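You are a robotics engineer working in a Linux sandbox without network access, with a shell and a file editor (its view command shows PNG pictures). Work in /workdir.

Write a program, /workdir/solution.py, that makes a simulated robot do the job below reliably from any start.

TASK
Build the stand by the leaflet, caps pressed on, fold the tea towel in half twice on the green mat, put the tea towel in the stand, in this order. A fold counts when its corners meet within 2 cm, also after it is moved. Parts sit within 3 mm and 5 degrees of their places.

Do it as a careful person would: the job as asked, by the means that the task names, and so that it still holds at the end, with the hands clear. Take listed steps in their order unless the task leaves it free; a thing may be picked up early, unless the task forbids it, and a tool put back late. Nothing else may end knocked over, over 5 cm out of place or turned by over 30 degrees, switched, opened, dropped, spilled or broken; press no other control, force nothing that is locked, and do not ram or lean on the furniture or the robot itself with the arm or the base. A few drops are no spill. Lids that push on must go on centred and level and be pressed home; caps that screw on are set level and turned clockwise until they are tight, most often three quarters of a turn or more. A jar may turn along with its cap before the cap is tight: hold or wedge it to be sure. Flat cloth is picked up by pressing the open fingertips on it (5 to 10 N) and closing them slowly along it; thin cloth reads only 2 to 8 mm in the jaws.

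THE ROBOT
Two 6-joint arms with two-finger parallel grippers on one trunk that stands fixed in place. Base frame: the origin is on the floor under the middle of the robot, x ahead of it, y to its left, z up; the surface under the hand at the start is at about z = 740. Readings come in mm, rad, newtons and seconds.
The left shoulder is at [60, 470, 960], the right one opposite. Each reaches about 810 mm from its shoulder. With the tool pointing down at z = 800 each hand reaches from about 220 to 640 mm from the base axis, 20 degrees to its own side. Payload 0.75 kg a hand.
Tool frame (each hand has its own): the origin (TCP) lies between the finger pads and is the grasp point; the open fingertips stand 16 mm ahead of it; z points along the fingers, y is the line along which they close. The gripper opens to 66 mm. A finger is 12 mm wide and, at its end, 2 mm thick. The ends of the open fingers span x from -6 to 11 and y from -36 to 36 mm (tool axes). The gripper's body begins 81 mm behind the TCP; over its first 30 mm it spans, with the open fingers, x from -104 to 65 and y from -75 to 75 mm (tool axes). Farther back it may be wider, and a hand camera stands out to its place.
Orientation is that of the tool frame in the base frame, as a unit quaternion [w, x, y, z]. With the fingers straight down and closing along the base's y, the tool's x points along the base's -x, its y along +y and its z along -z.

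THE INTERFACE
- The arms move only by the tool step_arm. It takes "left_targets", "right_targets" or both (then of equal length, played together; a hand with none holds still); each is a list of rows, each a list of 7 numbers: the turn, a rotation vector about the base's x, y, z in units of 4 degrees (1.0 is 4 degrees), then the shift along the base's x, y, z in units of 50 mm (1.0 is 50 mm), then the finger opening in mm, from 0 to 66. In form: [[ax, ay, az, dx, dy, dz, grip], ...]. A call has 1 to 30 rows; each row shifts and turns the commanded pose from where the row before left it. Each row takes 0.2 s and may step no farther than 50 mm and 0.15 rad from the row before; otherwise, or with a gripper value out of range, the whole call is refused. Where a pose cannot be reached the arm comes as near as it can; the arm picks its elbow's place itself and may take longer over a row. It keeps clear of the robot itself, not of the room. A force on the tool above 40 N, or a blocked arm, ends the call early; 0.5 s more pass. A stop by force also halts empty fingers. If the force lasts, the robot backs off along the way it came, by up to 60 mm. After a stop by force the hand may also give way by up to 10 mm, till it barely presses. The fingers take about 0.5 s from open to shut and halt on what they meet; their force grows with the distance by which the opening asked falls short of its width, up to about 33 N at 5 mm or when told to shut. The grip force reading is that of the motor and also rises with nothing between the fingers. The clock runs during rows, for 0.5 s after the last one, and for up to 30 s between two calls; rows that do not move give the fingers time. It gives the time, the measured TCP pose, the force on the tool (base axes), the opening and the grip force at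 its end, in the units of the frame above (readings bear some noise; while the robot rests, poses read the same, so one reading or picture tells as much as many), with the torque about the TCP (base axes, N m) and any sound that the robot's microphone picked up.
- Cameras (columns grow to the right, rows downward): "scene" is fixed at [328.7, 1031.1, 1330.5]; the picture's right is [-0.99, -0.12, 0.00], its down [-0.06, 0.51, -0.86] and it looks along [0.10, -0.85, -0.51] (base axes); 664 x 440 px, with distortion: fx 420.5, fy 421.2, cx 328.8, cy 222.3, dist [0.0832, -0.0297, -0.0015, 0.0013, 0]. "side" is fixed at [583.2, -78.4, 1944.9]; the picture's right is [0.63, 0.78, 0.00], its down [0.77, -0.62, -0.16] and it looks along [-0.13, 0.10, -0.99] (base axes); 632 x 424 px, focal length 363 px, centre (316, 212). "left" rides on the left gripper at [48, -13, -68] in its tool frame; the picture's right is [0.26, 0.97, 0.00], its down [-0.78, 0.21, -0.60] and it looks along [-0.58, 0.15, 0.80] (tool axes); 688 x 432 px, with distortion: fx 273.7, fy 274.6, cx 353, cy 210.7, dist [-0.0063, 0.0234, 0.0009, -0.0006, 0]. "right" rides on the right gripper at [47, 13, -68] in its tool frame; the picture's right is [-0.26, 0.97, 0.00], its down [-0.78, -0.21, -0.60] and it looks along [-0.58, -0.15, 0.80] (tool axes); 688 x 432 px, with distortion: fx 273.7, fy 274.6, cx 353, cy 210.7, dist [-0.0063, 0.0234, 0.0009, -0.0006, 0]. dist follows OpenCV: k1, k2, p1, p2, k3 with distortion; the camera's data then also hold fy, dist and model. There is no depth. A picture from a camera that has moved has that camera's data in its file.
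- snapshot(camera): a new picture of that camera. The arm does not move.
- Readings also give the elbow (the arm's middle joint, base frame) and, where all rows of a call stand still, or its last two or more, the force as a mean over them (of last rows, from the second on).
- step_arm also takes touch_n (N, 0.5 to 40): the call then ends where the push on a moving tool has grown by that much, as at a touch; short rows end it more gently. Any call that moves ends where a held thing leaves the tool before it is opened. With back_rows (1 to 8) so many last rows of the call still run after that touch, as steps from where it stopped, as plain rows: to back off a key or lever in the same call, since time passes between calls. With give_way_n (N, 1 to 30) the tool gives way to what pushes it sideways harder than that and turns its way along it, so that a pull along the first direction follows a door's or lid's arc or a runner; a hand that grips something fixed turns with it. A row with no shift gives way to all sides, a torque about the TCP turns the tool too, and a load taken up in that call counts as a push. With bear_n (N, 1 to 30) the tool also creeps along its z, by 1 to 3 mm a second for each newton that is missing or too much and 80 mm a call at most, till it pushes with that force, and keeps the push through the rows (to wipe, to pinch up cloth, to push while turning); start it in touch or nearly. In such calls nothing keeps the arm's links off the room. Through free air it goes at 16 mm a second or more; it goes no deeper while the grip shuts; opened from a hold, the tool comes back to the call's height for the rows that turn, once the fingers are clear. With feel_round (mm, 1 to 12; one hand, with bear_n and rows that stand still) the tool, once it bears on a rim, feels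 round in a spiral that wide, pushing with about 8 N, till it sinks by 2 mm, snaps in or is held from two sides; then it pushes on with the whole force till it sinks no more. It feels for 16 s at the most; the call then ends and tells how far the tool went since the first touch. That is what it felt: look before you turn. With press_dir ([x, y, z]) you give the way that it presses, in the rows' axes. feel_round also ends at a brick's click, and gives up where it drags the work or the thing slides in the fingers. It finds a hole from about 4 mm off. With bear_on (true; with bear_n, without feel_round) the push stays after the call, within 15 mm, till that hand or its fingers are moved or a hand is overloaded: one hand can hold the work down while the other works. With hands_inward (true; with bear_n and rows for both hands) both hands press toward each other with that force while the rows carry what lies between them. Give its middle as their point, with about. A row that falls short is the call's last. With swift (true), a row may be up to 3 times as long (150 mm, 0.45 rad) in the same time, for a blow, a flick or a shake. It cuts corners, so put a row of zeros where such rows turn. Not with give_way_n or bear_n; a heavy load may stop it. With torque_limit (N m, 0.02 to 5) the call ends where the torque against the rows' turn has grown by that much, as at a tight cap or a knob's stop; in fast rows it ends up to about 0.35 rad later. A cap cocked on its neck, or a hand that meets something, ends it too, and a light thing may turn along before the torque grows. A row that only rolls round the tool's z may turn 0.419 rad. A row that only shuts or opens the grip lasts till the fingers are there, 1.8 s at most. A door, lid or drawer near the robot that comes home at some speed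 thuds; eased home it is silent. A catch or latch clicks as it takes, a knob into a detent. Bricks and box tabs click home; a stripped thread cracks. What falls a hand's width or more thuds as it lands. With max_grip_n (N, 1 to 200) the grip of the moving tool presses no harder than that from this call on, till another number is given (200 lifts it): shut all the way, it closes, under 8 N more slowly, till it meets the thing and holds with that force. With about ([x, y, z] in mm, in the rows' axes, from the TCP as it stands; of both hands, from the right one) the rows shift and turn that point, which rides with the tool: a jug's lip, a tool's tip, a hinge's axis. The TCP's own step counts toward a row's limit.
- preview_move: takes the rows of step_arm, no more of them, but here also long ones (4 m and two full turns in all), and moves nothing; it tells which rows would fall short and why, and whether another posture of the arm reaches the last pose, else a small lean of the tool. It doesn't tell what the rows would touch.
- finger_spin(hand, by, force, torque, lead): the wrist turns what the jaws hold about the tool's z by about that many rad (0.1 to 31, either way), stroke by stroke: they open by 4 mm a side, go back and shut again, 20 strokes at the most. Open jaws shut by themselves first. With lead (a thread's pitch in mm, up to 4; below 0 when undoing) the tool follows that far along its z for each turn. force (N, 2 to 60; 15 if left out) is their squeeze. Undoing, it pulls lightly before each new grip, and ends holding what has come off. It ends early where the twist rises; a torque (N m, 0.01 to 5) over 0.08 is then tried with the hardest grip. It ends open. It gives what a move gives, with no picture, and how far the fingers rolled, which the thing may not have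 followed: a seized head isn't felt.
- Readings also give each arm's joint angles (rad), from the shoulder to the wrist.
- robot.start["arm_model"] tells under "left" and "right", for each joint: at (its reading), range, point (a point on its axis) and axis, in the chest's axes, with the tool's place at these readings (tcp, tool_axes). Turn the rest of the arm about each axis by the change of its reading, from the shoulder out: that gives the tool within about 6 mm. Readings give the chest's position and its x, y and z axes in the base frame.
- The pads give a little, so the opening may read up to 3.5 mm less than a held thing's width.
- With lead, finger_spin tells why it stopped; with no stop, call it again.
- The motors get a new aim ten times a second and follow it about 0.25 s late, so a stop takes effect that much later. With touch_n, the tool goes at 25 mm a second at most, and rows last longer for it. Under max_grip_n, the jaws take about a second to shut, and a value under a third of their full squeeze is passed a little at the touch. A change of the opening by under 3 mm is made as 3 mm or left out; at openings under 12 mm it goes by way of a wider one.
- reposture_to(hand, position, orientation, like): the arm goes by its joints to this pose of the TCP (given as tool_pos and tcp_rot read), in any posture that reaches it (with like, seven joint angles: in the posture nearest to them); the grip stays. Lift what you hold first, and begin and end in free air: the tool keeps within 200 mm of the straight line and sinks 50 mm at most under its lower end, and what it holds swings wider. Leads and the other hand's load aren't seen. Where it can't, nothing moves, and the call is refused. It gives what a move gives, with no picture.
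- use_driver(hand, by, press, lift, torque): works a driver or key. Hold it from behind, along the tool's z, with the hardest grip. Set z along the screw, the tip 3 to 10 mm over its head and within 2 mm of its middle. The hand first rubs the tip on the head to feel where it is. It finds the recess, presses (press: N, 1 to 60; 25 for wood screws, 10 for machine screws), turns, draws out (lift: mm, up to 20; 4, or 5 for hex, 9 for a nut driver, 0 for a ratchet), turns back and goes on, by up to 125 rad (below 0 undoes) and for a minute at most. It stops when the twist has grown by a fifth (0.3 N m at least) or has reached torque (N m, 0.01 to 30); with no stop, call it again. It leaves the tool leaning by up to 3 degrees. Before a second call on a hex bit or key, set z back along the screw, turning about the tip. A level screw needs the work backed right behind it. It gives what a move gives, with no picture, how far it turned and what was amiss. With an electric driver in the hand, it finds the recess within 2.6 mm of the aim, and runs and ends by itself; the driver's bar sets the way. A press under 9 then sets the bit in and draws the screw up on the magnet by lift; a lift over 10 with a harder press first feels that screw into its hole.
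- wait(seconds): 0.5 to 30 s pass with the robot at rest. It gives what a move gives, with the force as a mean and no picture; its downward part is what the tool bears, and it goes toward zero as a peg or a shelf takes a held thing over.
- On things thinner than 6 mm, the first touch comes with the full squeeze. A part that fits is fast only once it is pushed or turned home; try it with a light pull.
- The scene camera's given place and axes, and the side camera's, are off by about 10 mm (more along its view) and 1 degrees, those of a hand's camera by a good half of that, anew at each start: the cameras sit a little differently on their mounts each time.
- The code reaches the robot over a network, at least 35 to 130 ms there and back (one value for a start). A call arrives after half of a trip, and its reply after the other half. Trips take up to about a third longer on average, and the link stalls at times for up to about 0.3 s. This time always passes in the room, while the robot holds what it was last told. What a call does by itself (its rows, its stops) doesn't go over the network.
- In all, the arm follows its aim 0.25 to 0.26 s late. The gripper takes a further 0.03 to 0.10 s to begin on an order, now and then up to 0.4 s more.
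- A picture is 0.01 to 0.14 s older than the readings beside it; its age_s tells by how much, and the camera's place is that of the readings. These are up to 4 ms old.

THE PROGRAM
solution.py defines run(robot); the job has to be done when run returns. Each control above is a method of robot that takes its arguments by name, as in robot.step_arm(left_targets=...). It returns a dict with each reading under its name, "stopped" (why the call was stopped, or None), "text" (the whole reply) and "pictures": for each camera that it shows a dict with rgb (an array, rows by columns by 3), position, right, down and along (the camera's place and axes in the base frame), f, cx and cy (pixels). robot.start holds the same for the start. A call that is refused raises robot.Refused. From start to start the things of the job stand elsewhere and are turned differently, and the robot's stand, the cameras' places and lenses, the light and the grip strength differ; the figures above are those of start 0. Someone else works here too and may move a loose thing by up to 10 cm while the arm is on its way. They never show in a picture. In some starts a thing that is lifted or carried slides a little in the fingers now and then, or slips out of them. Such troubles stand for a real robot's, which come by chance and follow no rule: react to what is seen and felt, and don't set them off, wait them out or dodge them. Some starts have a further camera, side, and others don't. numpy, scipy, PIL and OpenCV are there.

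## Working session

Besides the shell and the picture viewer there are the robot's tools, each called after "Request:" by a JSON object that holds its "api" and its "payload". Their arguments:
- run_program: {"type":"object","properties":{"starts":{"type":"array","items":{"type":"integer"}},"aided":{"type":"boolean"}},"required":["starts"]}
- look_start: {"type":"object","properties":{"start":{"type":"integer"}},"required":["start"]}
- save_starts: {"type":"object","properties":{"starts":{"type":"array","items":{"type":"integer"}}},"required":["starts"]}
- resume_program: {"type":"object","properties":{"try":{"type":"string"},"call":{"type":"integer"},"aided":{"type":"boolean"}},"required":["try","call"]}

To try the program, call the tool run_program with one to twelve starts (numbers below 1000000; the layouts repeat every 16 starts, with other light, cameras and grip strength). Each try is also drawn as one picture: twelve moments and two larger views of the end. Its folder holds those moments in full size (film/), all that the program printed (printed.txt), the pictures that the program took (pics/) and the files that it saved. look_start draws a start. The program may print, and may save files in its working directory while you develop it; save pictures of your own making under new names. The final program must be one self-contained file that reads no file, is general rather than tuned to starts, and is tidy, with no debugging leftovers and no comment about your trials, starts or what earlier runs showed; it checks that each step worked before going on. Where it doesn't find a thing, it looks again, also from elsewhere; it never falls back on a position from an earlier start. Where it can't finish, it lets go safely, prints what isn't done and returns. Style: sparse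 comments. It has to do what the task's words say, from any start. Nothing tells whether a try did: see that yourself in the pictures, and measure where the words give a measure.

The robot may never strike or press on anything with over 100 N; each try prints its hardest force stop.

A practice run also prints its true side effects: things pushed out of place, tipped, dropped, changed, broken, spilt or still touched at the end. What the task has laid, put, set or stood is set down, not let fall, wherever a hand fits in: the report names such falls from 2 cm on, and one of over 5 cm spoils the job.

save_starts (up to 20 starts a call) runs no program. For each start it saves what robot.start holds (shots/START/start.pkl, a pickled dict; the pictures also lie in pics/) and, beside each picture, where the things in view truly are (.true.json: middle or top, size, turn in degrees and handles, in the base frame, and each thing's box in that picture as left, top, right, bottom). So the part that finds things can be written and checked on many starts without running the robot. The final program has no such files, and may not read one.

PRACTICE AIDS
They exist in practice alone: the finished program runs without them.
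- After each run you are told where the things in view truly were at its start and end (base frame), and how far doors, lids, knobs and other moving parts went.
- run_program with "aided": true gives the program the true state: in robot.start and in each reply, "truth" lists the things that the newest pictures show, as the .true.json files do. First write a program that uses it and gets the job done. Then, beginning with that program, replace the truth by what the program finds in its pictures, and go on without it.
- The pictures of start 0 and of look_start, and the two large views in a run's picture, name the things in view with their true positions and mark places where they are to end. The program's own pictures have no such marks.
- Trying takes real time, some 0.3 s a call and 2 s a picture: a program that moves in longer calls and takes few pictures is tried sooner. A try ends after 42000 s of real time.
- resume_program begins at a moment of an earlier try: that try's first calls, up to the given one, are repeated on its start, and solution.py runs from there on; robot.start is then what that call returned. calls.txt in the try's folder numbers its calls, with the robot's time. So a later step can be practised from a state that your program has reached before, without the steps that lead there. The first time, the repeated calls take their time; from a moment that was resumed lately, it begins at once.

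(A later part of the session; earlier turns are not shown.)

Request:
{"api": "run_program", "payload": {"starts": [176,177,178,179,180,181,182,183,184,185,190,191], "aided": true}}

```text
start 176: the program ran to its end; ended at 1863 s after 1115 calls; force stops 4, the hardest at 53 N; side effects: none; picture: runs/133_start176/film.png
truly, at the start (base frame, mm): stand middle [499.0, -344.0, 779.0], turned -98.0 degrees; long slat middle [328.0, 432.0, 754.0], turned -87.0 degrees; long slat middle [371.0, 435.0, 754.0], turned -87.0 degrees; long slat middle [414.0, 437.0, 754.0], turned -87.0 degrees; long slat middle [457.0, 440.0, 754.0], turned -87.0 degrees; short slat middle [497.0, 482.0, 754.0], turned -87.0 degrees; short slat middle [540.0, 484.0, 754.0], turned -87.0 degrees; short slat middle [583.0, 486.0, 754.0], turned -87.0 degrees; short slat middle [628.0, 520.0, 754.0], turned 86.0 degrees; price board middle [499.0, -344.0, 778.0], turned -98.0 degrees; dowel cap middle [514.0, 295.0, 758.0], turned -160.0 degrees; dowel cap middle [628.0, 310.0, 758.0], turned -46.0 degrees; tea towel middle [433.0, 32.0, 741.0], its own corners [[327.0, 261.0, 741.0], [262.0, -134.0, 733.0], [532.0, -190.0, 741.0], [599.0, 205.0, 741.0]], 100% lying open; green mat top [485.0, 30.0, 740.0], turned -90.0 degrees; stand top [499.0, -344.0, 752.0], turned -98.0 degrees; slat board middle [478.0, 441.0, 744.0], turned -87.0 degrees
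truly, at the end (base frame, mm): stand middle [500.0, -347.0, 779.0], turned -97.0 degrees; long slat middle [488.0, -446.0, 757.0], turned 173.0 degrees; long slat middle [513.0, -248.0, 757.0], turned 173.0 degrees; long slat middle [489.0, -446.0, 779.0], turned 173.0 degrees; long slat middle [511.0, -247.0, 779.0], turned 173.0 degrees; short slat middle [630.0, -362.0, 768.0], turned -97.0 degrees; short slat middle [370.0, -332.0, 768.0], turned -97.0 degrees; short slat middle [630.0, -363.0, 790.0], turned -97.0 degrees; short slat middle [371.0, -331.0, 790.0], turned 83.0 degrees; price board middle [628.0, -363.0, 822.0], turned -97.0 degrees; dowel cap middle [359.0, -431.0, 806.0], turned 126.0 degrees; dowel cap middle [383.0, -232.0, 806.0], turned -102.0 degrees; tea towel middle [514.0, -380.0, 763.0], its own corners [[444.0, -284.0, 753.0], [457.0, -298.0, 764.0], [443.0, -289.0, 758.0], [451.0, -292.0, 755.0]], 23% lying open; green mat top [485.0, 30.0, 740.0], turned -90.0 degrees; stand top [500.0, -347.0, 752.0], turned -97.0 degrees; slat board middle [478.0, 441.0, 744.0], turned -87.0 degrees
Stopped at laying it flat there: a move was stopped: stopped in row 3 (right hand): the force on the tool passed its limit at 51 N (the readings are from after the stop); the commanded pose is now the measured one. Not done: laying it flat there.

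start 177: the program ran to its end; ended at 1559 s after 942 calls; force stops 0; side effects: none; picture: runs/133_start177/film.png
truly, at the start (base frame, mm): stand middle [416.0, -447.0, 779.0], turned -88.0 degrees; long slat middle [296.0, 313.0, 755.0], turned -88.0 degrees; long slat middle [339.0, 314.0, 755.0], turned -88.0 degrees; long slat middle [381.0, 316.0, 755.0], turned -88.0 degrees; long slat middle [424.0, 317.0, 755.0], turned -88.0 degrees; short slat middle [466.0, 358.0, 755.0], turned -88.0 degrees; short slat middle [746.0, 321.0, 745.0], turned 77.0 degrees; short slat middle [554.0, 219.0, 755.0], turned -89.0 degrees; short slat middle [638.0, 433.0, 745.0], turned -80.0 degrees; price board middle [416.0, -447.0, 778.0], turned -88.0 degrees; dowel cap middle [470.0, 206.0, 759.0], turned -132.0 degrees; dowel cap middle [596.0, 245.0, 759.0], turned -10.0 degrees; tea towel middle [420.0, -58.0, 741.0], its own corners [[224.0, 101.0, 741.0], [339.0, -283.0, 741.0], [607.0, -213.0, 741.0], [492.0, 171.0, 740.0]], 100% lying open; green mat top [435.0, -70.0, 740.0], turned -90.0 degrees; stand top [416.0, -447.0, 752.0], turned -88.0 degrees; slat board middle [446.0, 317.0, 745.0], turned -88.0 degrees
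truly, at the end (base frame, mm): stand middle [414.0, -449.0, 779.0], turned -87.0 degrees; long slat middle [418.0, -549.0, 757.0], turned -177.0 degrees; long slat middle [410.0, -349.0, 757.0], turned -177.0 degrees; long slat middle [419.0, -549.0, 779.0], turned -177.0 degrees; long slat middle [410.0, -349.0, 779.0], turned -177.0 degrees; short slat middle [543.0, -443.0, 768.0], turned -87.0 degrees; short slat middle [283.0, -455.0, 790.0], turned 93.0 degrees; short slat middle [283.0, -456.0, 768.0], turned -87.0 degrees; short slat middle [543.0, -442.0, 790.0], turned -88.0 degrees; price board middle [543.0, -442.0, 822.0], turned -87.0 degrees; dowel cap middle [288.0, -555.0, 806.0], turned 125.0 degrees; dowel cap middle [279.0, -355.0, 806.0], turned -73.0 degrees; tea towel middle [417.0, -465.0, 758.0], its own corners [[311.0, -397.0, 753.0], [336.0, -405.0, 763.0], [324.0, -402.0, 760.0], [323.0, -404.0, 755.0]], 25% lying open; green mat top [435.0, -70.0, 740.0], turned -90.0 degrees; stand top [414.0, -449.0, 752.0], turned -87.0 degrees; slat board middle [445.0, 316.0, 744.0], turned -89.0 degrees

start 178: the program ran to its end; ended at 1845 s after 1062 calls; force stops 0; side effects: none; picture: runs/133_start178/film.png
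truly, at the start (base frame, mm): stand middle [503.0, -452.0, 779.0], turned -92.0 degrees; long slat middle [317.0, 219.0, 754.0], turned 80.0 degrees; long slat middle [376.0, 346.0, 754.0], turned -91.0 degrees; long slat middle [419.0, 346.0, 754.0], turned -91.0 degrees; long slat middle [462.0, 345.0, 754.0], turned -91.0 degrees; short slat middle [505.0, 384.0, 754.0], turned -91.0 degrees; short slat middle [548.0, 384.0, 754.0], turned -91.0 degrees; short slat middle [628.0, 419.0, 754.0], turned -96.0 degrees; short slat middle [716.0, 313.0, 745.0], turned 92.0 degrees; price board middle [503.0, -452.0, 778.0], turned -92.0 degrees; dowel cap middle [547.0, 194.0, 758.0], turned 164.0 degrees; dowel cap middle [609.0, 207.0, 758.0], turned 115.0 degrees; tea towel middle [490.0, -91.0, 741.0], its own corners [[287.0, 60.0, 741.0], [418.0, -320.0, 741.0], [683.0, -240.0, 745.0], [553.0, 140.0, 741.0]], 100% lying open; green mat top [485.0, -70.0, 740.0], turned -90.0 degrees; stand top [503.0, -452.0, 752.0], turned -92.0 degrees
truly, at the end (base frame, mm): stand middle [503.0, -452.0, 779.0], turned -90.0 degrees; long slat middle [505.0, -353.0, 757.0], turned 0.0 degrees; long slat middle [502.0, -552.0, 757.0], turned 180.0 degrees; long slat middle [503.0, -553.0, 779.0], turned 180.0 degrees; long slat middle [504.0, -353.0, 779.0], turned 180.0 degrees; short slat middle [634.0, -454.0, 768.0], turned -90.0 degrees; short slat middle [372.0, -452.0, 768.0], turned -90.0 degrees; short slat middle [633.0, -453.0, 790.0], turned -90.0 degrees; short slat middle [373.0, -451.0, 790.0], turned 90.0 degrees; price board middle [632.0, -453.0, 822.0], turned -90.0 degrees; dowel cap middle [372.0, -551.0, 806.0], turned 72.0 degrees; dowel cap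 middle [374.0, -351.0, 806.0], turned 57.0 degrees; tea towel middle [498.0, -467.0, 758.0], its own corners [[396.0, -393.0, 753.0], [415.0, -403.0, 762.0], [404.0, -401.0, 759.0], [406.0, -404.0, 755.0]], 26% lying open; green mat top [485.0, -70.0, 740.0], turned -90.0 degrees; stand top [503.0, -452.0, 752.0], turned -90.0 degrees; slat board middle [483.0, 345.0, 744.0], turned -91.0 degrees

start 179: the program ran to its end; ended at 1691 s after 1028 calls; force stops 4, the hardest at 43 N; side effects: none; picture: runs/133_start179/film.png
truly, at the start (base frame, mm): stand middle [405.0, -316.0, 779.0], turned -94.0 degrees; long slat middle [285.0, 445.0, 754.0], turned -90.0 degrees; long slat middle [328.0, 445.0, 754.0], turned -90.0 degrees; long slat middle [371.0, 445.0, 754.0], turned -90.0 degrees; long slat middle [413.0, 445.0, 754.0], turned -90.0 degrees; short slat middle [456.0, 485.0, 754.0], turned -90.0 degrees; short slat middle [499.0, 485.0, 754.0], turned -90.0 degrees; short slat middle [542.0, 485.0, 754.0], turned -90.0 degrees; short slat middle [621.0, 513.0, 751.0], turned -103.0 degrees; price board middle [405.0, -316.0, 778.0], turned -94.0 degrees; dowel cap middle [459.0, 288.0, 758.0], turned 162.0 degrees; dowel cap middle [674.0, 352.0, 749.0], turned -136.0 degrees; tea towel middle [377.0, 69.0, 740.0], its own corners [[295.0, 304.0, 760.0], [210.0, -77.0, 705.0], [453.0, -162.0, 741.0], [559.0, 224.0, 741.0]], 100% lying open; green mat top [435.0, 30.0, 740.0], turned -90.0 degrees; stand top [405.0, -316.0, 752.0], turned -94.0 degrees
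truly, at the end (base frame, mm): stand middle [406.0, -323.0, 779.0], turned -89.0 degrees; long slat middle [407.0, -423.0, 757.0], turned -179.0 degrees; long slat middle [404.0, -222.0, 757.0], turned -179.0 degrees; long slat middle [407.0, -423.0, 779.0], turned -179.0 degrees; long slat middle [405.0, -222.0, 779.0], turned -179.0 degrees; short slat middle [536.0, -321.0, 768.0], turned -89.0 degrees; short slat middle [276.0, -324.0, 768.0], turned -89.0 degrees; short slat middle [536.0, -321.0, 790.0], turned -89.0 degrees; short slat middle [275.0, -324.0, 790.0], turned 91.0 degrees; price board middle [535.0, -321.0, 822.0], turned -89.0 degrees; dowel cap middle [277.0, -424.0, 806.0], turned 95.0 degrees; dowel cap middle [274.0, -224.0, 806.0], turned 164.0 degrees; tea towel middle [423.0, -351.0, 764.0], its own corners [[344.0, -261.0, 753.0], [367.0, -272.0, 765.0], [349.0, -265.0, 757.0], [357.0, -268.0, 755.0]], 23% lying open; green mat top [435.0, 30.0, 740.0], turned -90.0 degrees; stand top [406.0, -323.0, 752.0], turned -89.0 degrees; slat board middle [435.0, 445.0, 744.0], turned -90.0 degrees
Stopped at laying it flat there: a move was stopped: stopped in row 2 (right hand): the force on the tool passed its limit at 40 N (the readings are from after the stop); the commanded pose is now the measured one. Not done: laying it flat there.

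start 180: the program ran to its end; ended at 1554 s after 946 calls; force stops 0; side effects: none; picture: runs/133_start180/film.png
truly, at the start (base frame, mm): stand middle [430.0, -313.0, 779.0], turned -94.0 degrees; long slat middle [283.0, 462.0, 754.0], turned -87.0 degrees; long slat middle [326.0, 465.0, 754.0], turned -87.0 degrees; long slat middle [368.0, 467.0, 754.0], turned -87.0 degrees; long slat middle [411.0, 469.0, 754.0], turned -87.0 degrees; short slat middle [452.0, 511.0, 754.0], turned -87.0 degrees; short slat middle [494.0, 514.0, 754.0], turned -87.0 degrees; short slat middle [537.0, 516.0, 754.0], turned -87.0 degrees; short slat middle [580.0, 518.0, 754.0], turned -87.0 degrees; price board middle [430.0, -313.0, 778.0], turned -94.0 degrees; dowel cap middle [518.0, 356.0, 758.0], turned 86.0 degrees; dowel cap middle [741.0, 383.0, 749.0], turned -113.0 degrees; tea towel middle [420.0, 69.0, 741.0], its own corners [[258.0, 264.0, 741.0], [296.0, -135.0, 741.0], [572.0, -121.0, 741.0], [535.0, 279.0, 741.0]], 100% lying open; green mat top [435.0, 30.0, 740.0], turned -90.0 degrees; stand top [430.0, -313.0, 752.0], turned -94.0 degrees
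truly, at the end (base frame, mm): stand middle [432.0, -316.0, 779.0], turned -93.0 degrees; long slat middle [428.0, -416.0, 757.0], turned 178.0 degrees; long slat middle [437.0, -216.0, 757.0], turned 178.0 degrees; long slat middle [429.0, -417.0, 779.0], turned 177.0 degrees; long slat middle [438.0, -216.0, 779.0], turned 177.0 degrees; short slat middle [563.0, -323.0, 768.0], turned -93.0 degrees; short slat middle [303.0, -310.0, 768.0], turned -93.0 degrees; short slat middle [561.0, -323.0, 790.0], turned -93.0 degrees; short slat middle [302.0, -310.0, 790.0], turned -93.0 degrees; price board middle [561.0, -323.0, 822.0], turned -93.0 degrees; dowel cap middle [298.0, -410.0, 806.0], turned 3.0 degrees; dowel cap middle [307.0, -211.0, 806.0], turned -172.0 degrees; tea towel middle [431.0, -336.0, 760.0], its own corners [[342.0, -258.0, 753.0], [367.0, -271.0, 765.0], [351.0, -263.0, 759.0], [346.0, -261.0, 756.0]], 26% lying open; green mat top [435.0, 30.0, 740.0], turned -90.0 degrees; stand top [432.0, -316.0, 752.0], turned -93.0 degrees; slat board middle [433.0, 470.0, 744.0], turned -87.0 degrees

start 181: the program ran to its end; ended at 854 s after 519 calls; force stops 0; side effects: none; picture: runs/133_start181/film.png
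truly, at the start (base frame, mm): stand middle [500.0, -488.0, 779.0], turned -97.0 degrees; long slat middle [338.0, 315.0, 754.0], turned -89.0 degrees; long slat middle [380.0, 316.0, 754.0], turned -89.0 degrees; long slat middle [423.0, 316.0, 754.0], turned -89.0 degrees; long slat middle [466.0, 317.0, 754.0], turned -89.0 degrees; short slat middle [508.0, 357.0, 754.0], turned -89.0 degrees; short slat middle [551.0, 358.0, 754.0], turned -89.0 degrees; short slat middle [594.0, 358.0, 754.0], turned -89.0 degrees; short slat middle [723.0, 323.0, 751.0], turned 159.0 degrees; price board middle [500.0, -488.0, 778.0], turned -97.0 degrees; dowel cap middle [534.0, 192.0, 758.0], turned -89.0 degrees; dowel cap middle [708.0, 175.0, 749.0], turned 138.0 degrees; tea towel middle [446.0, -78.0, 741.0], its own corners [[371.0, 160.0, 753.0], [257.0, -220.0, 727.0], [515.0, -311.0, 741.0], [633.0, 72.0, 741.0]], 100% lying open; green mat top [485.0, -120.0, 740.0], turned -90.0 degrees; stand top [500.0, -488.0, 752.0], turned -97.0 degrees; slat board middle [488.0, 317.0, 744.0], turned -89.0 degrees
truly, at the end (base frame, mm): stand middle [498.0, -489.0, 779.0], turned -97.0 degrees; long slat middle [337.0, 286.0, 758.0], turned -89.0 degrees; long slat middle [486.0, -587.0, 757.0], turned 173.0 degrees; long slat middle [511.0, -390.0, 757.0], turned 173.0 degrees; long slat middle [487.0, -588.0, 779.0], turned 173.0 degrees; short slat middle [508.0, 357.0, 754.0], turned -89.0 degrees; short slat middle [627.0, -504.0, 768.0], turned -97.0 degrees; short slat middle [368.0, -473.0, 768.0], turned -97.0 degrees; short slat middle [723.0, 323.0, 751.0], turned 159.0 degrees; price board middle [476.0, -678.0, 766.0], turned 173.0 degrees; dowel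 cap middle [534.0, 192.0, 758.0], turned -89.0 degrees; dowel cap middle [708.0, 175.0, 749.0], turned 138.0 degrees; tea towel middle [496.0, -100.0, 741.0], its own corners [[357.0, 110.0, 741.0], [354.0, -290.0, 741.0], [628.0, -304.0, 741.0], [631.0, 92.0, 741.0]], 100% lying open; green mat top [485.0, -120.0, 740.0], turned -90.0 degrees; stand top [498.0, -489.0, 752.0], turned -97.0 degrees; slat board middle [488.0, 317.0, 744.0], turned -89.0 degrees
Stopped at part 6 of the stand: no long slat was found. Not done: part 6 of the stand, part 7 of the stand, part 8 of the stand, part 9 of the stand, cap 1, cap 2, the first fold, the second fold, smoothing the hem, matching the corners, putting the towel in the stand, laying it flat there.

start 182: the program ran to its end; ended at 2001 s after 1209 calls; force stops 0; side effects: none; picture: runs/133_start182/film.png
truly, at the start (base frame, mm): stand middle [431.0, -323.0, 779.0], turned -76.0 degrees; long slat middle [296.0, 457.0, 754.0], turned -89.0 degrees; long slat middle [339.0, 457.0, 754.0], turned -89.0 degrees; long slat middle [382.0, 378.0, 754.0], turned 90.0 degrees; long slat middle [424.0, 459.0, 754.0], turned -89.0 degrees; short slat middle [466.0, 499.0, 754.0], turned -89.0 degrees; short slat middle [512.0, 545.0, 754.0], turned 90.0 degrees; short slat middle [552.0, 500.0, 754.0], turned -89.0 degrees; short slat middle [673.0, 525.0, 745.0], turned 80.0 degrees; price board middle [431.0, -323.0, 778.0], turned -76.0 degrees; dowel cap middle [503.0, 283.0, 751.0], turned 13.0 degrees; dowel cap middle [605.0, 349.0, 758.0], turned -93.0 degrees; tea towel middle [361.0, 25.0, 740.0], its own corners [[247.0, 251.0, 741.0], [213.0, -147.0, 708.0], [467.0, -194.0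, 741.0], [520.0, 204.0, 741.0]], 100% lying open; green mat top [435.0, 30.0, 740.0], turned -90.0 degrees; stand top [431.0, -323.0, 752.0], turned -76.0 degrees; stand leaflet middle [740.0, 9.0, 873.0], turned -83.0 degrees
truly, at the end (base frame, mm): stand middle [430.0, -324.0, 779.0], turned -75.0 degrees; long slat middle [456.0, -421.0, 757.0], turned -165.0 degrees; long slat middle [404.0, -227.0, 757.0], turned -165.0 degrees; long slat middle [456.0, -421.0, 779.0], turned 15.0 degrees; long slat middle [405.0, -228.0, 779.0], turned -165.0 degrees; short slat middle [555.0, -291.0, 768.0], turned -75.0 degrees; short slat middle [304.0, -358.0, 768.0], turned 105.0 degrees; short slat middle [555.0, -291.0, 790.0], turned -75.0 degrees; short slat middle [304.0, -358.0, 790.0], turned -75.0 degrees; price board middle [555.0, -292.0, 822.0], turned -75.0 degrees; dowel cap middle [330.0, -455.0, 806.0], turned 31.0 degrees; dowel cap middle [278.0, -262.0, 806.0], turned -139.0 degrees; tea towel middle [428.0, -337.0, 762.0], its own corners [[323.0, -301.0, 753.0], [316.0, -305.0, 755.0], [314.0, -299.0, 753.0], [337.0, -303.0, 755.0]], 23% lying open; green mat top [435.0, 30.0, 740.0], turned -90.0 degrees; stand top [430.0, -324.0, 752.0], turned -75.0 degrees; slat board middle [446.0, 459.0, 744.0], turned -89.0 degrees

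start 183: the program ran to its end; ended at 1313 s after 747 calls; force stops 0; side effects: none; picture: runs/133_start183/film.png
truly, at the start (base frame, mm): stand middle [449.0, -460.0, 779.0], turned -70.0 degrees; long slat middle [282.0, 308.0, 754.0], turned -89.0 degrees; long slat middle [325.0, 309.0, 754.0], turned -89.0 degrees; long slat middle [368.0, 309.0, 754.0], turned -89.0 degrees; long slat middle [411.0, 310.0, 754.0], turned -89.0 degrees; short slat middle [453.0, 350.0, 754.0], turned -89.0 degrees; short slat middle [496.0, 351.0, 754.0], turned -89.0 degrees; short slat middle [539.0, 351.0, 754.0], turned -89.0 degrees; short slat middle [745.0, 324.0, 745.0], turned -96.0 degrees; price board middle [449.0, -460.0, 778.0], turned -70.0 degrees; dowel cap middle [508.0, 181.0, 758.0], turned -2.0 degrees; dowel cap middle [688.0, 157.0, 749.0], turned 123.0 degrees; tea towel middle [411.0, -118.0, 741.0], its own corners [[320.0, 117.0, 741.0], [229.0, -273.0, 741.0], [496.0, -346.0, 741.0], [588.0, 44.0, 741.0]], 100% lying open; green mat top [435.0, -120.0, 740.0], turned -90.0 degrees; stand top [449.0, -460.0, 752.0], turned -70.0 degrees; slat board middle [432.0, 310.0, 744.0], turned -89.0 degrees
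truly, at the end (base frame, mm): stand middle [445.0, -460.0, 779.0], turned -70.0 degrees; long slat middle [431.0, -515.0, 761.0], turned -162.0 degrees; long slat middle [479.0, -555.0, 757.0], turned -160.0 degrees; long slat middle [412.0, -366.0, 757.0], turned -160.0 degrees; long slat middle [479.0, -555.0, 781.0], turned -160.0 degrees; short slat middle [567.0, -417.0, 768.0], turned -70.0 degrees; short slat middle [323.0, -505.0, 780.0], turned 110.0 degrees; short slat middle [539.0, 351.0, 754.0], turned -89.0 degrees; short slat middle [745.0, 324.0, 745.0], turned -96.0 degrees; price board middle [510.0, -639.0, 766.0], turned 21.0 degrees; dowel cap middle [508.0, 181.0, 758.0], turned -2.0 degrees; dowel cap middle [688.0, 157.0, 749.0], turned 123.0 degrees; tea towel middle [442.0, -78.0, 741.0], its own corners [[296.0, 127.0, 741.0], [307.0, -274.0, 741.0], [582.0, -275.0, 741.0], [571.0, 120.0, 741.0]], 100% lying open; green mat top [435.0, -120.0, 740.0], turned -90.0 degrees; stand top [445.0, -460.0, 752.0], turned -70.0 degrees; slat board middle [432.0, 310.0, 744.0], turned -89.0 degrees
Stopped at part 6 of the stand: a long slat is not where it was. Not done: part 6 of the stand, part 7 of the stand, part 8 of the stand, part 9 of the stand, cap 1, cap 2, the first fold, the second fold, smoothing the hem, matching the corners, putting the towel in the stand, laying it flat there.

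start 184: the program ran to its end; ended at 1365 s after 821 calls; force stops 0; side effects: none; picture: runs/133_start184/film.png
truly, at the start (base frame, mm): stand middle [429.0, -386.0, 779.0], turned -69.0 degrees; long slat middle [285.0, 395.0, 754.0], turned -90.0 degrees; long slat middle [328.0, 395.0, 754.0], turned -90.0 degrees; long slat middle [731.0, 381.0, 745.0], turned 57.0 degrees; long slat middle [413.0, 395.0, 754.0], turned -90.0 degrees; short slat middle [456.0, 435.0, 754.0], turned -90.0 degrees; short slat middle [500.0, 463.0, 754.0], turned -95.0 degrees; short slat middle [542.0, 435.0, 754.0], turned -90.0 degrees; short slat middle [584.0, 435.0, 754.0], turned -90.0 degrees; price board middle [429.0, -386.0, 778.0], turned -69.0 degrees; dowel cap middle [480.0, 270.0, 758.0], turned -90.0 degrees; dowel cap middle [523.0, 274.0, 758.0], turned 10.0 degrees; tea towel middle [408.0, -51.0, 741.0], its own corners [[208.0, 103.0, 737.0], [332.0, -278.0, 741.0], [599.0, -202.0, 741.0], [474.0, 179.0, 741.0]], 100% lying open; green mat top [435.0, -20.0, 740.0], turned -90.0 degrees; stand top [429.0, -386.0, 752.0], turned -69.0 degrees
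truly, at the end (base frame, mm): stand middle [424.0, -387.0, 779.0], turned -69.0 degrees; long slat middle [462.0, -480.0, 757.0], turned -159.0 degrees; long slat middle [389.0, -294.0, 757.0], turned -159.0 degrees; long slat middle [389.0, -293.0, 779.0], turned -159.0 degrees; long slat middle [460.0, -480.0, 779.0], turned -159.0 degrees; short slat middle [545.0, -340.0, 768.0], turned -69.0 degrees; short slat middle [303.0, -434.0, 768.0], turned -69.0 degrees; short slat middle [545.0, -340.0, 790.0], turned -69.0 degrees; short slat middle [303.0, -433.0, 790.0], turned 112.0 degrees; price board middle [545.0, -341.0, 822.0], turned -69.0 degrees; dowel cap middle [340.0, -527.0, 806.0], turned 169.0 degrees; dowel cap middle [523.0, 274.0, 758.0], turned 10.0 degrees; tea towel middle [448.0, -1.0, 741.0], its own corners [[302.0, 201.0, 741.0], [312.0, -198.0, 741.0], [588.0, -194.0, 741.0], [574.0, 201.0, 741.0]], 100% lying open; green mat top [435.0, -20.0, 740.0], turned -90.0 degrees; stand top [424.0, -387.0, 752.0], turned -69.0 degrees; slat board middle [435.0, 395.0, 744.0], turned -90.0 degrees
Stopped at cap 1: a cap is not home. Not done: cap 1, cap 2, the first fold, the second fold, smoothing the hem, matching the corners, putting the towel in the stand, laying it flat there.

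start 185: the program ran to its end; ended at 1761 s after 1072 calls; force stops 0; side effects: none; picture: runs/133_start185/film.png
truly, at the start (base frame, mm): stand middle [501.0, -383.0, 779.0], turned -77.0 degrees; long slat middle [338.0, 394.0, 754.0], turned -93.0 degrees; long slat middle [381.0, 392.0, 754.0], turned -93.0 degrees; long slat middle [423.0, 390.0, 754.0], turned -93.0 degrees; long slat middle [466.0, 388.0, 754.0], turned -93.0 degrees; short slat middle [511.0, 426.0, 754.0], turned -93.0 degrees; short slat middle [754.0, 364.0, 745.0], turned 103.0 degrees; short slat middle [596.0, 422.0, 754.0], turned -93.0 degrees; short slat middle [639.0, 420.0, 754.0], turned -93.0 degrees; price board middle [501.0, -383.0, 778.0], turned -77.0 degrees; dowel cap middle [548.0, 357.0, 758.0], turned 177.0 degrees; dowel cap middle [642.0, 241.0, 758.0], turned -170.0 degrees; tea towel middle [525.0, -4.0, 741.0], its own corners [[364.0, 191.0, 741.0], [401.0, -208.0, 741.0], [677.0, -194.0, 741.0], [640.0, 206.0, 741.0]], 100% lying open; green mat top [485.0, -20.0, 740.0], turned -90.0 degrees; stand top [501.0, -383.0, 752.0], turned -77.0 degrees
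truly, at the end (base frame, mm): stand middle [505.0, -388.0, 779.0], turned -74.0 degrees; long slat middle [533.0, -484.0, 757.0], turned -164.0 degrees; long slat middle [477.0, -291.0, 757.0], turned -164.0 degrees; long slat middle [532.0, -485.0, 779.0], turned -164.0 degrees; long slat middle [477.0, -291.0, 779.0], turned -164.0 degrees; short slat middle [629.0, -352.0, 768.0], turned -74.0 degrees; short slat middle [379.0, -424.0, 790.0], turned 106.0 degrees; short slat middle [380.0, -423.0, 768.0], turned -74.0 degrees; short slat middle [629.0, -352.0, 790.0], turned -74.0 degrees; price board middle [629.0, -352.0, 822.0], turned -74.0 degrees; dowel cap middle [352.0, -328.0, 806.0], turned 107.0 degrees; dowel cap middle [407.0, -520.0, 806.0], turned 100.0 degrees; tea towel middle [503.0, -398.0, 758.0], its own corners [[387.0, -356.0, 753.0], [415.0, -368.0, 764.0], [397.0, -361.0, 757.0], [391.0, -360.0, 755.0]], 27% lying open; green mat top [485.0, -20.0, 740.0], turned -90.0 degrees; stand top [505.0, -388.0, 752.0], turned -74.0 degrees; slat board middle [488.0, 387.0, 744.0], turned -93.0 degrees

start 190: the program ran to its end; ended at 1727 s after 1075 calls; force stops 0; side effects: none; picture: runs/133_start190/film.png
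truly, at the start (base frame, mm): stand middle [426.0, -362.0, 779.0], turned -79.0 degrees; long slat middle [308.0, 405.0, 755.0], turned -89.0 degrees; long slat middle [351.0, 406.0, 754.0], turned -90.0 degrees; long slat middle [394.0, 351.0, 754.0], turned -89.0 degrees; long slat middle [436.0, 406.0, 754.0], turned -90.0 degrees; short slat middle [479.0, 447.0, 754.0], turned -90.0 degrees; short slat middle [521.0, 447.0, 754.0], turned -90.0 degrees; short slat middle [564.0, 448.0, 754.0], turned -90.0 degrees; short slat middle [603.0, 493.0, 754.0], turned -91.0 degrees; price board middle [426.0, -362.0, 778.0], turned -79.0 degrees; dowel cap middle [503.0, 300.0, 758.0], turned 128.0 degrees; dowel cap middle [581.0, 303.0, 758.0], turned -156.0 degrees; tea towel middle [418.0, 38.0, 741.0], its own corners [[313.0, 266.0, 750.0], [246.0, -128.0, 741.0], [517.0, -184.0, 741.0], [583.0, 211.0, 741.0]], 100% lying open; green mat top [435.0, -20.0, 740.0], turned -90.0 degrees; stand top [426.0, -362.0, 752.0], turned -79.0 degrees; slat board middle [458.0, 407.0, 744.0], turned -90.0 degrees
truly, at the end (base frame, mm): stand middle [427.0, -363.0, 779.0], turned -77.0 degrees; long slat middle [450.0, -460.0, 757.0], turned -167.0 degrees; long slat middle [406.0, -265.0, 757.0], turned -167.0 degrees; long slat middle [450.0, -461.0, 779.0], turned -167.0 degrees; long slat middle [405.0, -265.0, 779.0], turned -167.0 degrees; short slat middle [555.0, -334.0, 768.0], turned -77.0 degrees; short slat middle [301.0, -393.0, 768.0], turned -77.0 degrees; short slat middle [555.0, -334.0, 790.0], turned -77.0 degrees; short slat middle [300.0, -391.0, 790.0], turned -77.0 degrees; price board middle [553.0, -334.0, 822.0], turned -77.0 degrees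; dowel cap middle [323.0, -489.0, 806.0], turned 19.0 degrees; dowel cap middle [278.0, -294.0, 806.0], turned 151.0 degrees; tea towel middle [431.0, -378.0, 758.0], its own corners [[317.0, -334.0, 753.0], [332.0, -338.0, 761.0], [319.0, -339.0, 759.0], [335.0, -335.0, 755.0]], 26% lying open; green mat top [435.0, -20.0, 740.0], turned -90.0 degrees; stand top [427.0, -363.0, 752.0], turned -77.0 degrees; slat board middle [458.0, 407.0, 744.0], turned -90.0 degrees

start 191: the program ran to its end; ended at 1862 s after 1120 calls; force stops 0; side effects: none; picture: runs/133_start191/film.png
truly, at the start (base frame, mm): stand middle [499.0, -368.0, 779.0], turned -113.0 degrees; long slat middle [344.0, 441.0, 754.0], turned -88.0 degrees; long slat middle [387.0, 443.0, 754.0], turned -88.0 degrees; long slat middle [429.0, 444.0, 754.0], turned -88.0 degrees; long slat middle [472.0, 445.0, 754.0], turned -88.0 degrees; short slat middle [514.0, 486.0, 754.0], turned -88.0 degrees; short slat middle [557.0, 487.0, 754.0], turned -88.0 degrees; short slat middle [604.0, 345.0, 754.0], turned -86.0 degrees; short slat middle [642.0, 490.0, 754.0], turned -88.0 degrees; price board middle [499.0, -368.0, 778.0], turned -113.0 degrees; dowel cap middle [540.0, 296.0, 758.0], turned -163.0 degrees; dowel cap middle [734.0, 379.0, 749.0], turned -129.0 degrees; tea towel middle [481.0, -11.0, 741.0], its own corners [[366.0, 214.0, 741.0], [316.0, -185.0, 741.0], [590.0, -229.0, 741.0], [640.0, 169.0, 741.0]], 100% lying open; green mat top [485.0, 30.0, 740.0], turned -90.0 degrees; stand top [499.0, -368.0, 752.0], turned -113.0 degrees; slat board middle [494.0, 446.0, 744.0], turned -88.0 degrees
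truly, at the end (base frame, mm): stand middle [500.0, -373.0, 779.0], turned -111.0 degrees; long slat middle [465.0, -466.0, 757.0], turned 159.0 degrees; long slat middle [537.0, -280.0, 757.0], turned 159.0 degrees; long slat middle [463.0, -466.0, 779.0], turned 159.0 degrees; long slat middle [535.0, -280.0, 779.0], turned 159.0 degrees; short slat middle [621.0, -420.0, 768.0], turned -111.0 degrees; short slat middle [378.0, -326.0, 768.0], turned -111.0 degrees; short slat middle [621.0, -420.0, 790.0], turned -111.0 degrees; short slat middle [378.0, -326.0, 790.0], turned -111.0 degrees; price board middle [620.0, -420.0, 822.0], turned -111.0 degrees; dowel cap middle [342.0, -419.0, 806.0], turned 125.0 degrees; dowel cap middle [415.0, -233.0, 806.0], turned 168.0 degrees; tea towel middle [497.0, -384.0, 757.0], its own corners [[434.0, -281.0, 753.0], [443.0, -303.0, 764.0], [431.0, -285.0, 757.0], [433.0, -285.0, 755.0]], 28% lying open; green mat top [485.0, 30.0, 740.0], turned -90.0 degrees; stand top [500.0, -373.0, 752.0], turned -111.0 degrees; slat board middle [494.0, 446.0, 744.0], turned -88.0 degrees
```

```bash
cd /workdir/dev; cat t60.py; python3 t60.py laid1,done,jogged,steered,stow,stowed,tidy 133_start176 133_start177 133_start178 133_start179 133_start180 133_start182 133_start185 133_start190 133_start191
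```

```text
# corners of layers L1..L4 in the fold's own axes (side, end), relative to their mean: tag RUN...
import re,sys,glob,numpy as np
tags=sys.argv[1].split(',')
for r in sys.argv[2:]:
  for d in sorted(glob.glob(f'/workdir/runs/{r}*'),key=lambda d:(d.split('start')[0],int(d.split('start')[1].split('_')[0]))):
    try: L=open(d+'/log.txt').read().split('\n')
    except: continue
    op=[l.split()[-1] for l in L if re.match(r'FAR \[',l)]
    out=f"{d.split('/')[-1]:13s} op {op[-1][:4] if op else '-':5s}"
    for tag in tags:
        P=[l for l in L if re.match(rf'PEEK \d+ {tag} ',l)]
        if not P: continue
        c=np.array(eval(P[-1].split()[3]),float)
        if np.linalg.norm(c[0]-c[1])>200: out+=f" | {tag} L {(c[3]-c[0])[:2].astype(int)} R {(c[2]-c[1])[:2].astype(int)}"; continue
        q=c[[0,3,2,1]]; w=max(np.linalg.norm(a-b) for a in c for b in c); q=q-q[0]
        f=lambda v:' '.join(f'{int(x):3d}' for x in v[1:])
        out+=f" | {tag} x {f(q[:,0])} y {f(q[:,1])} z {f(q[:,2])} w {w:3.0f}"
    print(out)
133_start176  op 3.1   | laid1 L [ 3 -3] R [16  5] | done x   3   0 -10 y  -3   5 -11 z   2   9  10 w  19 | jogged x   1  -2 -10 y  -3   5  -6 z   1   5  11 w  16 | steered x   4  -5  -1 y  -1   3 -10 z   2   5  12 w  16 | stow x   6  -1  12 y  -8  -5 -13 z   2   5  11 w  21 | stowed x   7  -1  13 y  -8  -5 -14 z   2   5  11 w  22 | tidy x   7  -1  13 y  -8  -5 -14 z   2   5  11 w  22
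133_start177  op 3.7   | laid1 L [-2 -4] R [9 4] | done x  -2   3  -3 y  -4  -6 -19 z   2   4  10 w  22 | jogged x  -2   3  -4 y  -2  -4 -11 z   2   4  10 w  15 | steered x   1   5   7 y  -4  -2 -13 z   2   4  11 w  18 | stow x  12  13  25 y  -8  -6 -10 z   2   6  10 w  29 | stowed x  12  13  25 y  -8  -6 -10 z   2   6  10 w  29 | tidy x  12  13  25 y  -7  -5  -8 z   2   7  10 w  28
133_start178  op 3.0   | laid1 L [ 5 -4] R [5 3] | done x   3   8   3 y  -5  -4 -17 z   3   6   9 w  19 | jogged x   3   7   2 y  -3  -2  -9 z   2   5   9 w  13 | steered x   4   7  10 y  -2   2  -7 z   3   5   9 w  15 | stow x  10   8  19 y -12  -8 -12 z   2   5   9 w  24 | stowed x   9   7  19 y -11  -7 -10 z   2   5   9 w  23 | tidy x  10   8  19 y -11  -8 -10 z   2   6   9 w  23
133_start179  op 3.2   | laid1 L [ -3 -10] R [ 3 -3] | done x  -3  -2  -5 y -10  -4 -25 z   2   3  10 w  27 | jogged x  -2  -3  -6 y  -8  -1 -12 z   2   4  12 w  18 | steered x   4  -1   5 y -11  -6 -17 z   2   4  12 w  21 | stow x  13   5  23 y  -7  -4 -12 z   2   4  12 w  29 | stowed x  13   5  23 y  -7  -4 -11 z   2   4  12 w  28 | tidy x  13   5  23 y  -7  -4 -11 z   2   4  12 w  28
133_start180  op 3.5   | laid1 L [ 3 -7] R [9 1] | done x   2   3  -1 y   3   8 -12 z   2   4   9 w  21 | jogged x  -1   2  -2 y   5   7  -6 z   2   3  13 w  17 | steered x  -2  -1   2 y   3   6  -8 z   2   3  12 w  17 | stow x   3   8  23 y  -3  -6 -17 z   3   6  12 w  31 | stowed x   4   9  24 y  -3  -6 -16 z   3   6  12 w  31 | tidy x   4   9  25 y  -3  -5 -13 z   3   6  12 w  31
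133_start182  op 4.8   | laid1 L [ 0 -5] R [7 0] | done x  -3  -1  -9 y  -2  15  13 z   2   0   2 w  17 | jogged x  -3  -1  -9 y  -2  15  13 z   2   0   2 w  17 | steered x   0 -11 -15 y  -5   7   0 z   2   0   3 w  16 | stow x  14  -7  -7 y  -3   5  -4 z   2   1   2 w  22 | stowed x  15  -7  -7 y  -3   5  -4 z   2   1   1 w  23 | tidy x  14  -9  -7 y  -2   2  -4 z   2   0   2 w  23
133_start185  op 3.4   | laid1 L [ 1 -4] R [13  6] | done x  -1   0  -7 y   2   1 -27 z   2   4   9 w  30 | jogged x  -4  -4 -10 y   4   4  -7 z   0   3  10 w  16 | steered x  -5  -5  -1 y   0   0 -13 z   1   3  10 w  16 | stow x   3   8  25 y  -5  -7 -17 z   2   4  11 w  32 | stowed x   3   8  26 y  -4  -6 -16 z   2   4  11 w  32 | tidy x   4  10  28 y  -4  -5 -12 z   2   4  11 w  32
133_start190  op 3.1   | laid1 L [-1 -5] R [10  2] | done x  -1  -1 -11 y  -7   8  -5 z   2   3   8 w  17 | jogged x  -1  -3 -14 y  -6  10   2 z   2   2   8 w  16 | steered x   5  -8  -8 y  -6   4  -9 z   2   2   8 w  16 | stow x  19   3  15 y  -2  -5  -7 z   2   6   7 w  19 | stowed x  18   2  15 y  -2  -5  -5 z   2   4   7 w  18 | tidy x  18   2  15 y  -1  -5  -4 z   2   6   8 w  18
133_start191  op 3.2   | laid1 L [ 0 -5] R [13  1] | done x   2   4  -6 y   1   3 -14 z   2   4  10 w  21 | jogged x   0   3  -7 y   3   5  -7 z   2   4  11 w  17 | steered x  -1   1   3 y   2   5 -11 z   2   4  12 w  18 | stow x   0  -2   9 y  -5  -4 -23 z   2   4  12 w  27 | stowed x   0  -2   9 y  -5  -4 -22 z   2   4  11 w  26 | tidy x  -1  -3   9 y  -4  -4 -22 z   2   4  11 w  26
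```

```bash
cd /workdir/dev && cat > t80.py <<'E'
# layers L2 L3 L4 relative to L1 in the towel's own axes (s = open side, e = open end) through the stow: RUNS
import re,sys,glob,numpy as np
rows=[]
for r in sys.argv[1:]:
  for d in sorted(glob.glob(f'/workdir/runs/{r}*')):
    L=open(d+'/log.txt').read().split('\n')
    def ang(tag,k=0):
        P=[l for l in L if l.startswith(tag+' [')]
        return np.radians(float(P[k].split(']')[1].split()[0])) if P else None
    def pk(tag,k):
        P=[l for l in L if re.match(rf'PEEK \d+ {tag} ',l)]
        return np.array(eval(P[k].split()[3]),float) if P else None
    out=d.split('/')[-1][9:]; row=[]
    for name,c,a in (('jog',pk('jogged',-1),ang('FOLDED')),('steer',pk('steered',0),ang('CLOSED')),('scoop',pk('stow',0),ang('CLOSED')),('in',pk('stowed',0),ang('INSIDE')),('tidy',pk('tidy',-1),ang('INSIDE',-1))):
        if c is None or a is None: continue
        q=c[[0,3,2,1]]; w=max(np.linalg.norm(a-b) for a in c for b in c); q=(q-q[0])[1:]
        s=q[:,0]*np.cos(a)+q[:,1]*np.sin(a); e=-q[:,0]*np.sin(a)+q[:,1]*np.cos(a)
        f=lambda v:' '.join(f'{x:3.0f}' for x in v)
        out+=f" |{name} {np.degrees(a):3.0f} s {f(s)} e {f(e)} w {w:2.0f}"; row.append(np.r_[s,e])
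    if row: print(out)
    if len(row)==5: rows.append(row)
np.set_printoptions(precision=1,suppress=True)
if rows: print(np.c_[np.median(rows,0),np.r_[np.zeros((1,6)),np.median(np.diff(rows,axis=1),0)]])
E
python3 t80.py 133; python3 t80.py 127; ./lg.sh "INSIDE|CLOSED|SCOOP3" 133_start176 133_start177 133_start180 133_start191 | cut -c1-170
```

```text
176 |jog   2 s   1  -2 -10 e  -3   5  -6 w 16 |steer  35 s   3  -2  -7 e  -3   5  -8 w 16 |scoop  35 s   2  -3  -7 e  -3   6  -8 w 16 |in  79 s  -6  -5 -11 e  -8  -0 -15 w 22 |tidy  79 s  -6  -5 -11 e  -8  -0 -15 w 22
177 |jog   2 s  -2   3  -4 e  -2  -4 -11 w 15 |steer  37 s  -2   3  -2 e  -4  -5 -15 w 18 |scoop  37 s  -2   3  -2 e  -5  -6 -15 w 19 |in  85 s  -7  -5  -8 e -13 -13 -26 w 29 |tidy  89 s  -7  -5  -8 e -12 -13 -25 w 28
178 |jog   0 s   3   7   2 e  -3  -2  -9 w 13 |steer  38 s   2   7   4 e  -4  -3 -12 w 15 |scoop  38 s   3   6   4 e  -3  -2 -12 w 16 |in  90 s -11  -7 -10 e  -9  -7 -19 w 23 |tidy  90 s -11  -8 -10 e -10  -8 -19 w 23
179 |jog  -6 s  -1  -3  -5 e  -8  -1 -13 w 18 |steer  35 s  -3  -4  -6 e -11  -4 -17 w 21 |scoop  35 s  -2  -4  -5 e -11  -4 -17 w 22 |in  75 s  -3  -3  -5 e -14  -6 -25 w 28 |tidy  75 s  -3  -3  -5 e -14  -6 -25 w 28
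180 |jog   2 s  -1   2  -2 e   5   7  -6 w 17 |steer  28 s  -0   2  -2 e   4   6  -8 w 17 |scoop  28 s  -1   1   0 e   5   7  -8 w 18 |in  82 s  -2  -5 -13 e  -4 -10 -26 w 31 |tidy  88 s  -3  -5 -12 e  -4  -9 -25 w 31
182 |jog   0 s  -3  -1  -9 e  -2  15  13 w 17 |steer  46 s  -4  -3 -10 e  -3  13  11 w 16 |scoop  46 s  -3  -4 -10 e  -6  11   8 w 17 |in  83 s  -1   4  -5 e -15   8   6 w 23 |tidy  95 s  -3   3  -3 e -14   9   7 w 23
185 |jog   8 s  -3  -3 -11 e   5   5  -6 w 16 |steer  45 s  -4  -4 -10 e   4   4  -8 w 16 |scoop  45 s  -4  -4  -9 e   4   4  -9 w 17 |in  83 s  -4  -5 -13 e  -3  -9 -28 w 32 |tidy  93 s  -4  -6 -14 e  -4 -10 -27 w 32
190 |jog   2 s  -1  -3 -14 e  -6  10   2 w 16 |steer  40 s  -0  -3 -12 e  -8   8  -2 w 16 |scoop  40 s  -0  -3 -10 e  -8   8  -3 w 16 |in  88 s  -1  -5  -4 e -18  -2 -15 w 18 |tidy  92 s  -2  -5  -5 e -18  -2 -15 w 18
191 |jog   2 s   0   3  -7 e   3   5  -7 w 17 |steer  36 s   0   4  -4 e   2   3 -11 w 18 |scoop  36 s   1   5  -2 e   1   3 -14 w 19 |in  90 s  -5  -4 -22 e  -0   2  -9 w 26 |tidy  92 s  -4  -4 -22 e   1   3  -8 w 26
[[ -1.2  -1.   -7.2  -2.    4.9  -5.9   0.    0.    0.    0.    0.    0. ]
 [ -0.4  -2.4  -5.7  -3.5   3.6  -8.4   0.3  -0.4   1.6  -1.4  -1.1  -2.9]
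 [ -0.8  -3.2  -4.8  -3.3   3.6  -9.1   0.    0.    0.8   0.    0.   -0.6]
 [ -3.6  -4.8  -9.9  -9.1  -5.9 -19.1  -1.7  -1.9  -4.6  -7.   -5.9  -7.9]
 [ -4.   -4.7  -9.9 -10.1  -5.9 -19.1   0.    0.    0.    0.1   0.3   0.4]]
161 |jog  -6 s  -1 -11  -1 e  -3   8   3 w 15 |steer  43 s  -2 -12  -1 e  -6   6  -1 w 16 |scoop  43 s  -1 -13  -1 e  -6   5  -1 w 16 |in  79 s  -4 -15  -4 e -13   1  -5 w 18 |tidy  89 s  -5 -15  -8 e -12   3  -4 w 18
162 |jog  -4 s  -6   0  -1 e  -0  -5  -7 w 11 |steer  38 s  -6  -0  -0 e  -1  -5  -9 w 12 |scoop  38 s  -7  -1  -2 e  -2  -7 -10 w 13 |in  81 s  -8  -5  -6 e  -4  -9 -20 w 21 |tidy  87 s -11  -7  -7 e  -5 -10 -21 w 25
163 |jog   2 s  -1   4  13 e   3  -1  -3 w 17 |steer  30 s  -5  -1   5 e   1  -4 -10 w 15 |scoop  30 s  -4  -0   6 e   0  -4 -10 w 15 |in  79 s -15 -25 -19 e  18  13   4 w 48 |tidy  93 s -47 -59 -54 e  15   9   2 w 60
164 |jog  -4 s -12  -3 -11 e  -4  12   7 w 18 |steer  38 s -12  -4 -11 e  -3  12   9 w 17 |scoop  38 s -12  -4  -8 e  -4  12   4 w 18 |in  82 s -17  -0  -8 e  -4  10   6 w 22 |tidy  88 s -17  -1  -7 e  -5  10   5 w 21
166 |jog  -2 s  -4  -5  -1 e  -8  16  13 w 24 |steer  51 s  -4  -5  -0 e  -8  17  10 w 25 |scoop  51 s  -2  -5   0 e  -8  16   8 w 25 |in  76 s   2  -2   1 e -19   8   2 w 27 |tidy  90 s   2  -2   1 e -19   8   3 w 27
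168 |jog  -8 s  -9  -3  -2 e  -4  -1  -7 w 13 |steer  55 s  -9  -3  -3 e  -4  -1  -8 w 14 |scoop  55 s -10  -3  -2 e  -5  -2  -9 w 14 |in  78 s  -8  -2   1 e  -9  -3  -9 w 12 |tidy  92 s  -9  -4  -0 e -11  -4 -11 w 15
169 |jog  -8 s  -4  -8  -2 e  -6   7   4 w 15 |steer  45 s  -5  -9  -5 e  -6   6   1 w 15 |scoop  45 s  -4  -9  -6 e  -7   5  -0 w 14 |in  82 s  -3  -8  -7 e -15   2   1 w 18 |tidy  90 s  -3  -8  -7 e -15   1   1 w 18
172 |jog   4 s  -7  -3  -6 e  -1  15  -6 w 23 |steer  43 s  -7  -3  -5 e  -2  14  -7 w 24 |scoop  43 s  -7  -4  -7 e  -2  15  -7 w 25 |in  79 s -12  -9  -8 e -11   8 -14 w 24 |tidy  87 s -12  -9  -8 e -11   8 -12 w 22
173 |jog  -4 s   3   5   7 e  -7  -2  -2 w  9 |steer  38 s   4   6   6 e  -8  -5  -6 w 10 |scoop  38 s   4   5   4 e  -7  -4  -6 w  9 |in  74 s  -1 -11 -16 e  -2 -12 -14 w 30 |tidy  92 s -11 -32 -38 e  -4 -15 -17 w 42
[[ -4.3  -2.8  -1.5  -3.8   6.9  -1.5   0.    0.    0.    0.    0.    0. ]
 [ -5.3  -3.4  -0.7  -4.    5.9  -6.3  -0.2  -0.4  -0.5  -1.1  -0.6  -3. ]
 [ -4.5  -3.6  -1.6  -5.4   4.9  -5.9   0.2  -0.7   0.   -0.5  -0.6  -0.7]
 [ -8.3  -8.3  -7.2  -9.    1.9  -4.9  -2.4  -1.6  -1.7  -3.5  -3.   -4.1]
 [-10.8  -8.   -7.2 -10.7   2.8  -4.1  -1.   -0.9  -1.   -0.4  -0.9  -1.2]]
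== 133_start176
   STOP stopped in row 3 (right hand): it sank and bears again, or is held from two sides; the commanded pose is now the measured one []
CLOSED [ 481.3  -160.95  741.  ] 35.0 0.72 moved [-9.5 30.5]
SCOOP3 [ 1.8  -0.9  -0.4  15.6  -1.16 -0.97 -1.96]
INSIDE [ 21.52 -35.15] 78.66 0.72 [133.33  13.83 -62.77  53.14]
   STOP stopped in row 3 (right hand): the force on the tool passed its limit at 49 N (the readings are from after the stop); the commanded pose is now the measured one [
INSIDE [ 21.52 -35.15] 78.66 0.72 [133.33  13.83 -62.77  53.14]
   STOP stopped in row 3 (right hand): the force on the tool passed its limit at 53 N (the readings are from after the stop); the commanded pose is now the measured one [
INSIDE [ 21.52 -35.15] 78.66 0.72 [133.33  13.83 -62.77  53.14]
   STOP stopped in row 3 (right hand): the force on the tool passed its limit at 44 N (the readings are from after the stop); the commanded pose is now the measured one [
INSIDE [ 21.52 -35.15] 78.66 0.73 [133.33  13.83 -62.77  53.14]
   STOP stopped in row 3 (right hand): the force on the tool passed its limit at 51 N (the readings are from after the stop); the commanded pose is now the measured one [
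== 133_start177
   STOP stopped in row 3 (right hand): it sank and bears again, or is held from two sides; the commanded pose is now the measured one []
   STOP stopped in row 3 (right hand): it sank and bears again, or is held from two sides; the commanded pose is now the measured one []
CLOSED [ 390.76 -283.46  741.  ] 37.27 0.78 moved [-3.56  2.41]
SCOOP3 [ 1.7  -0.1  -1.6  10.2  -1.09 -3.32 -1.97]
INSIDE [ 19.37 -32.38] 84.9 0.65 [125.19  28.45 -74.01  46.23]
INSIDE [  7.6  -20.15] 88.9 0.7 [108.93  47.91 -91.03  51.76]
== 133_start180
   STOP stopped in row 3 (right hand): it sank and bears again, or is held from two sides; the commanded pose is now the measured one []
   STOP stopped in row 3 (right hand): it sank and bears again, or is held from two sides; the commanded pose is now the measured one []
   STOP stopped in row 9 (left hand): the held thing left the tool; the commanded pose is now the measured one []
   STOP stopped in row 9 (left hand): the held thing left the tool; the commanded pose is now the measured one []
CLOSED [ 387.81 -139.44  741.  ] 27.5 0.86 moved [-25.14  35.08]
SCOOP3 [ 1.7   3.8   0.5  11.8   4.12 -3.75 -1.32]
INSIDE [ 32.   -25.68] 82.28 0.66 [140.5   30.25 -57.68  57.12]
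INSIDE [  7.62 -21.49] 88.28 0.69 [109.68  45.47 -90.23  51.48]
== 133_start191
   STOP stopped in row 6 (right hand): the held thing left the tool; the commanded pose is now the measured one []
   STOP stopped in row 3 (right hand): it sank and bears again, or is held from two sides; the commanded pose is now the measured one []
   STOP stopped in row 9 (left hand): the held thing left the tool; the commanded pose is now the measured one []
CLOSED [ 505.78 -185.35  741.  ] 36.5 0.86 moved [-11.4   34.21]
SCOOP3 [ 1.8  -2.8  -2.8  12.9  -0.02 -2.49 -1.56]
INSIDE [ 24.14 -19.93] 89.88 0.79 [124.28  49.85 -75.71  50.28]
INSIDE [  4.86 -10.97] 91.88 0.74 [102.51  62.27 -97.38  55.71]
```

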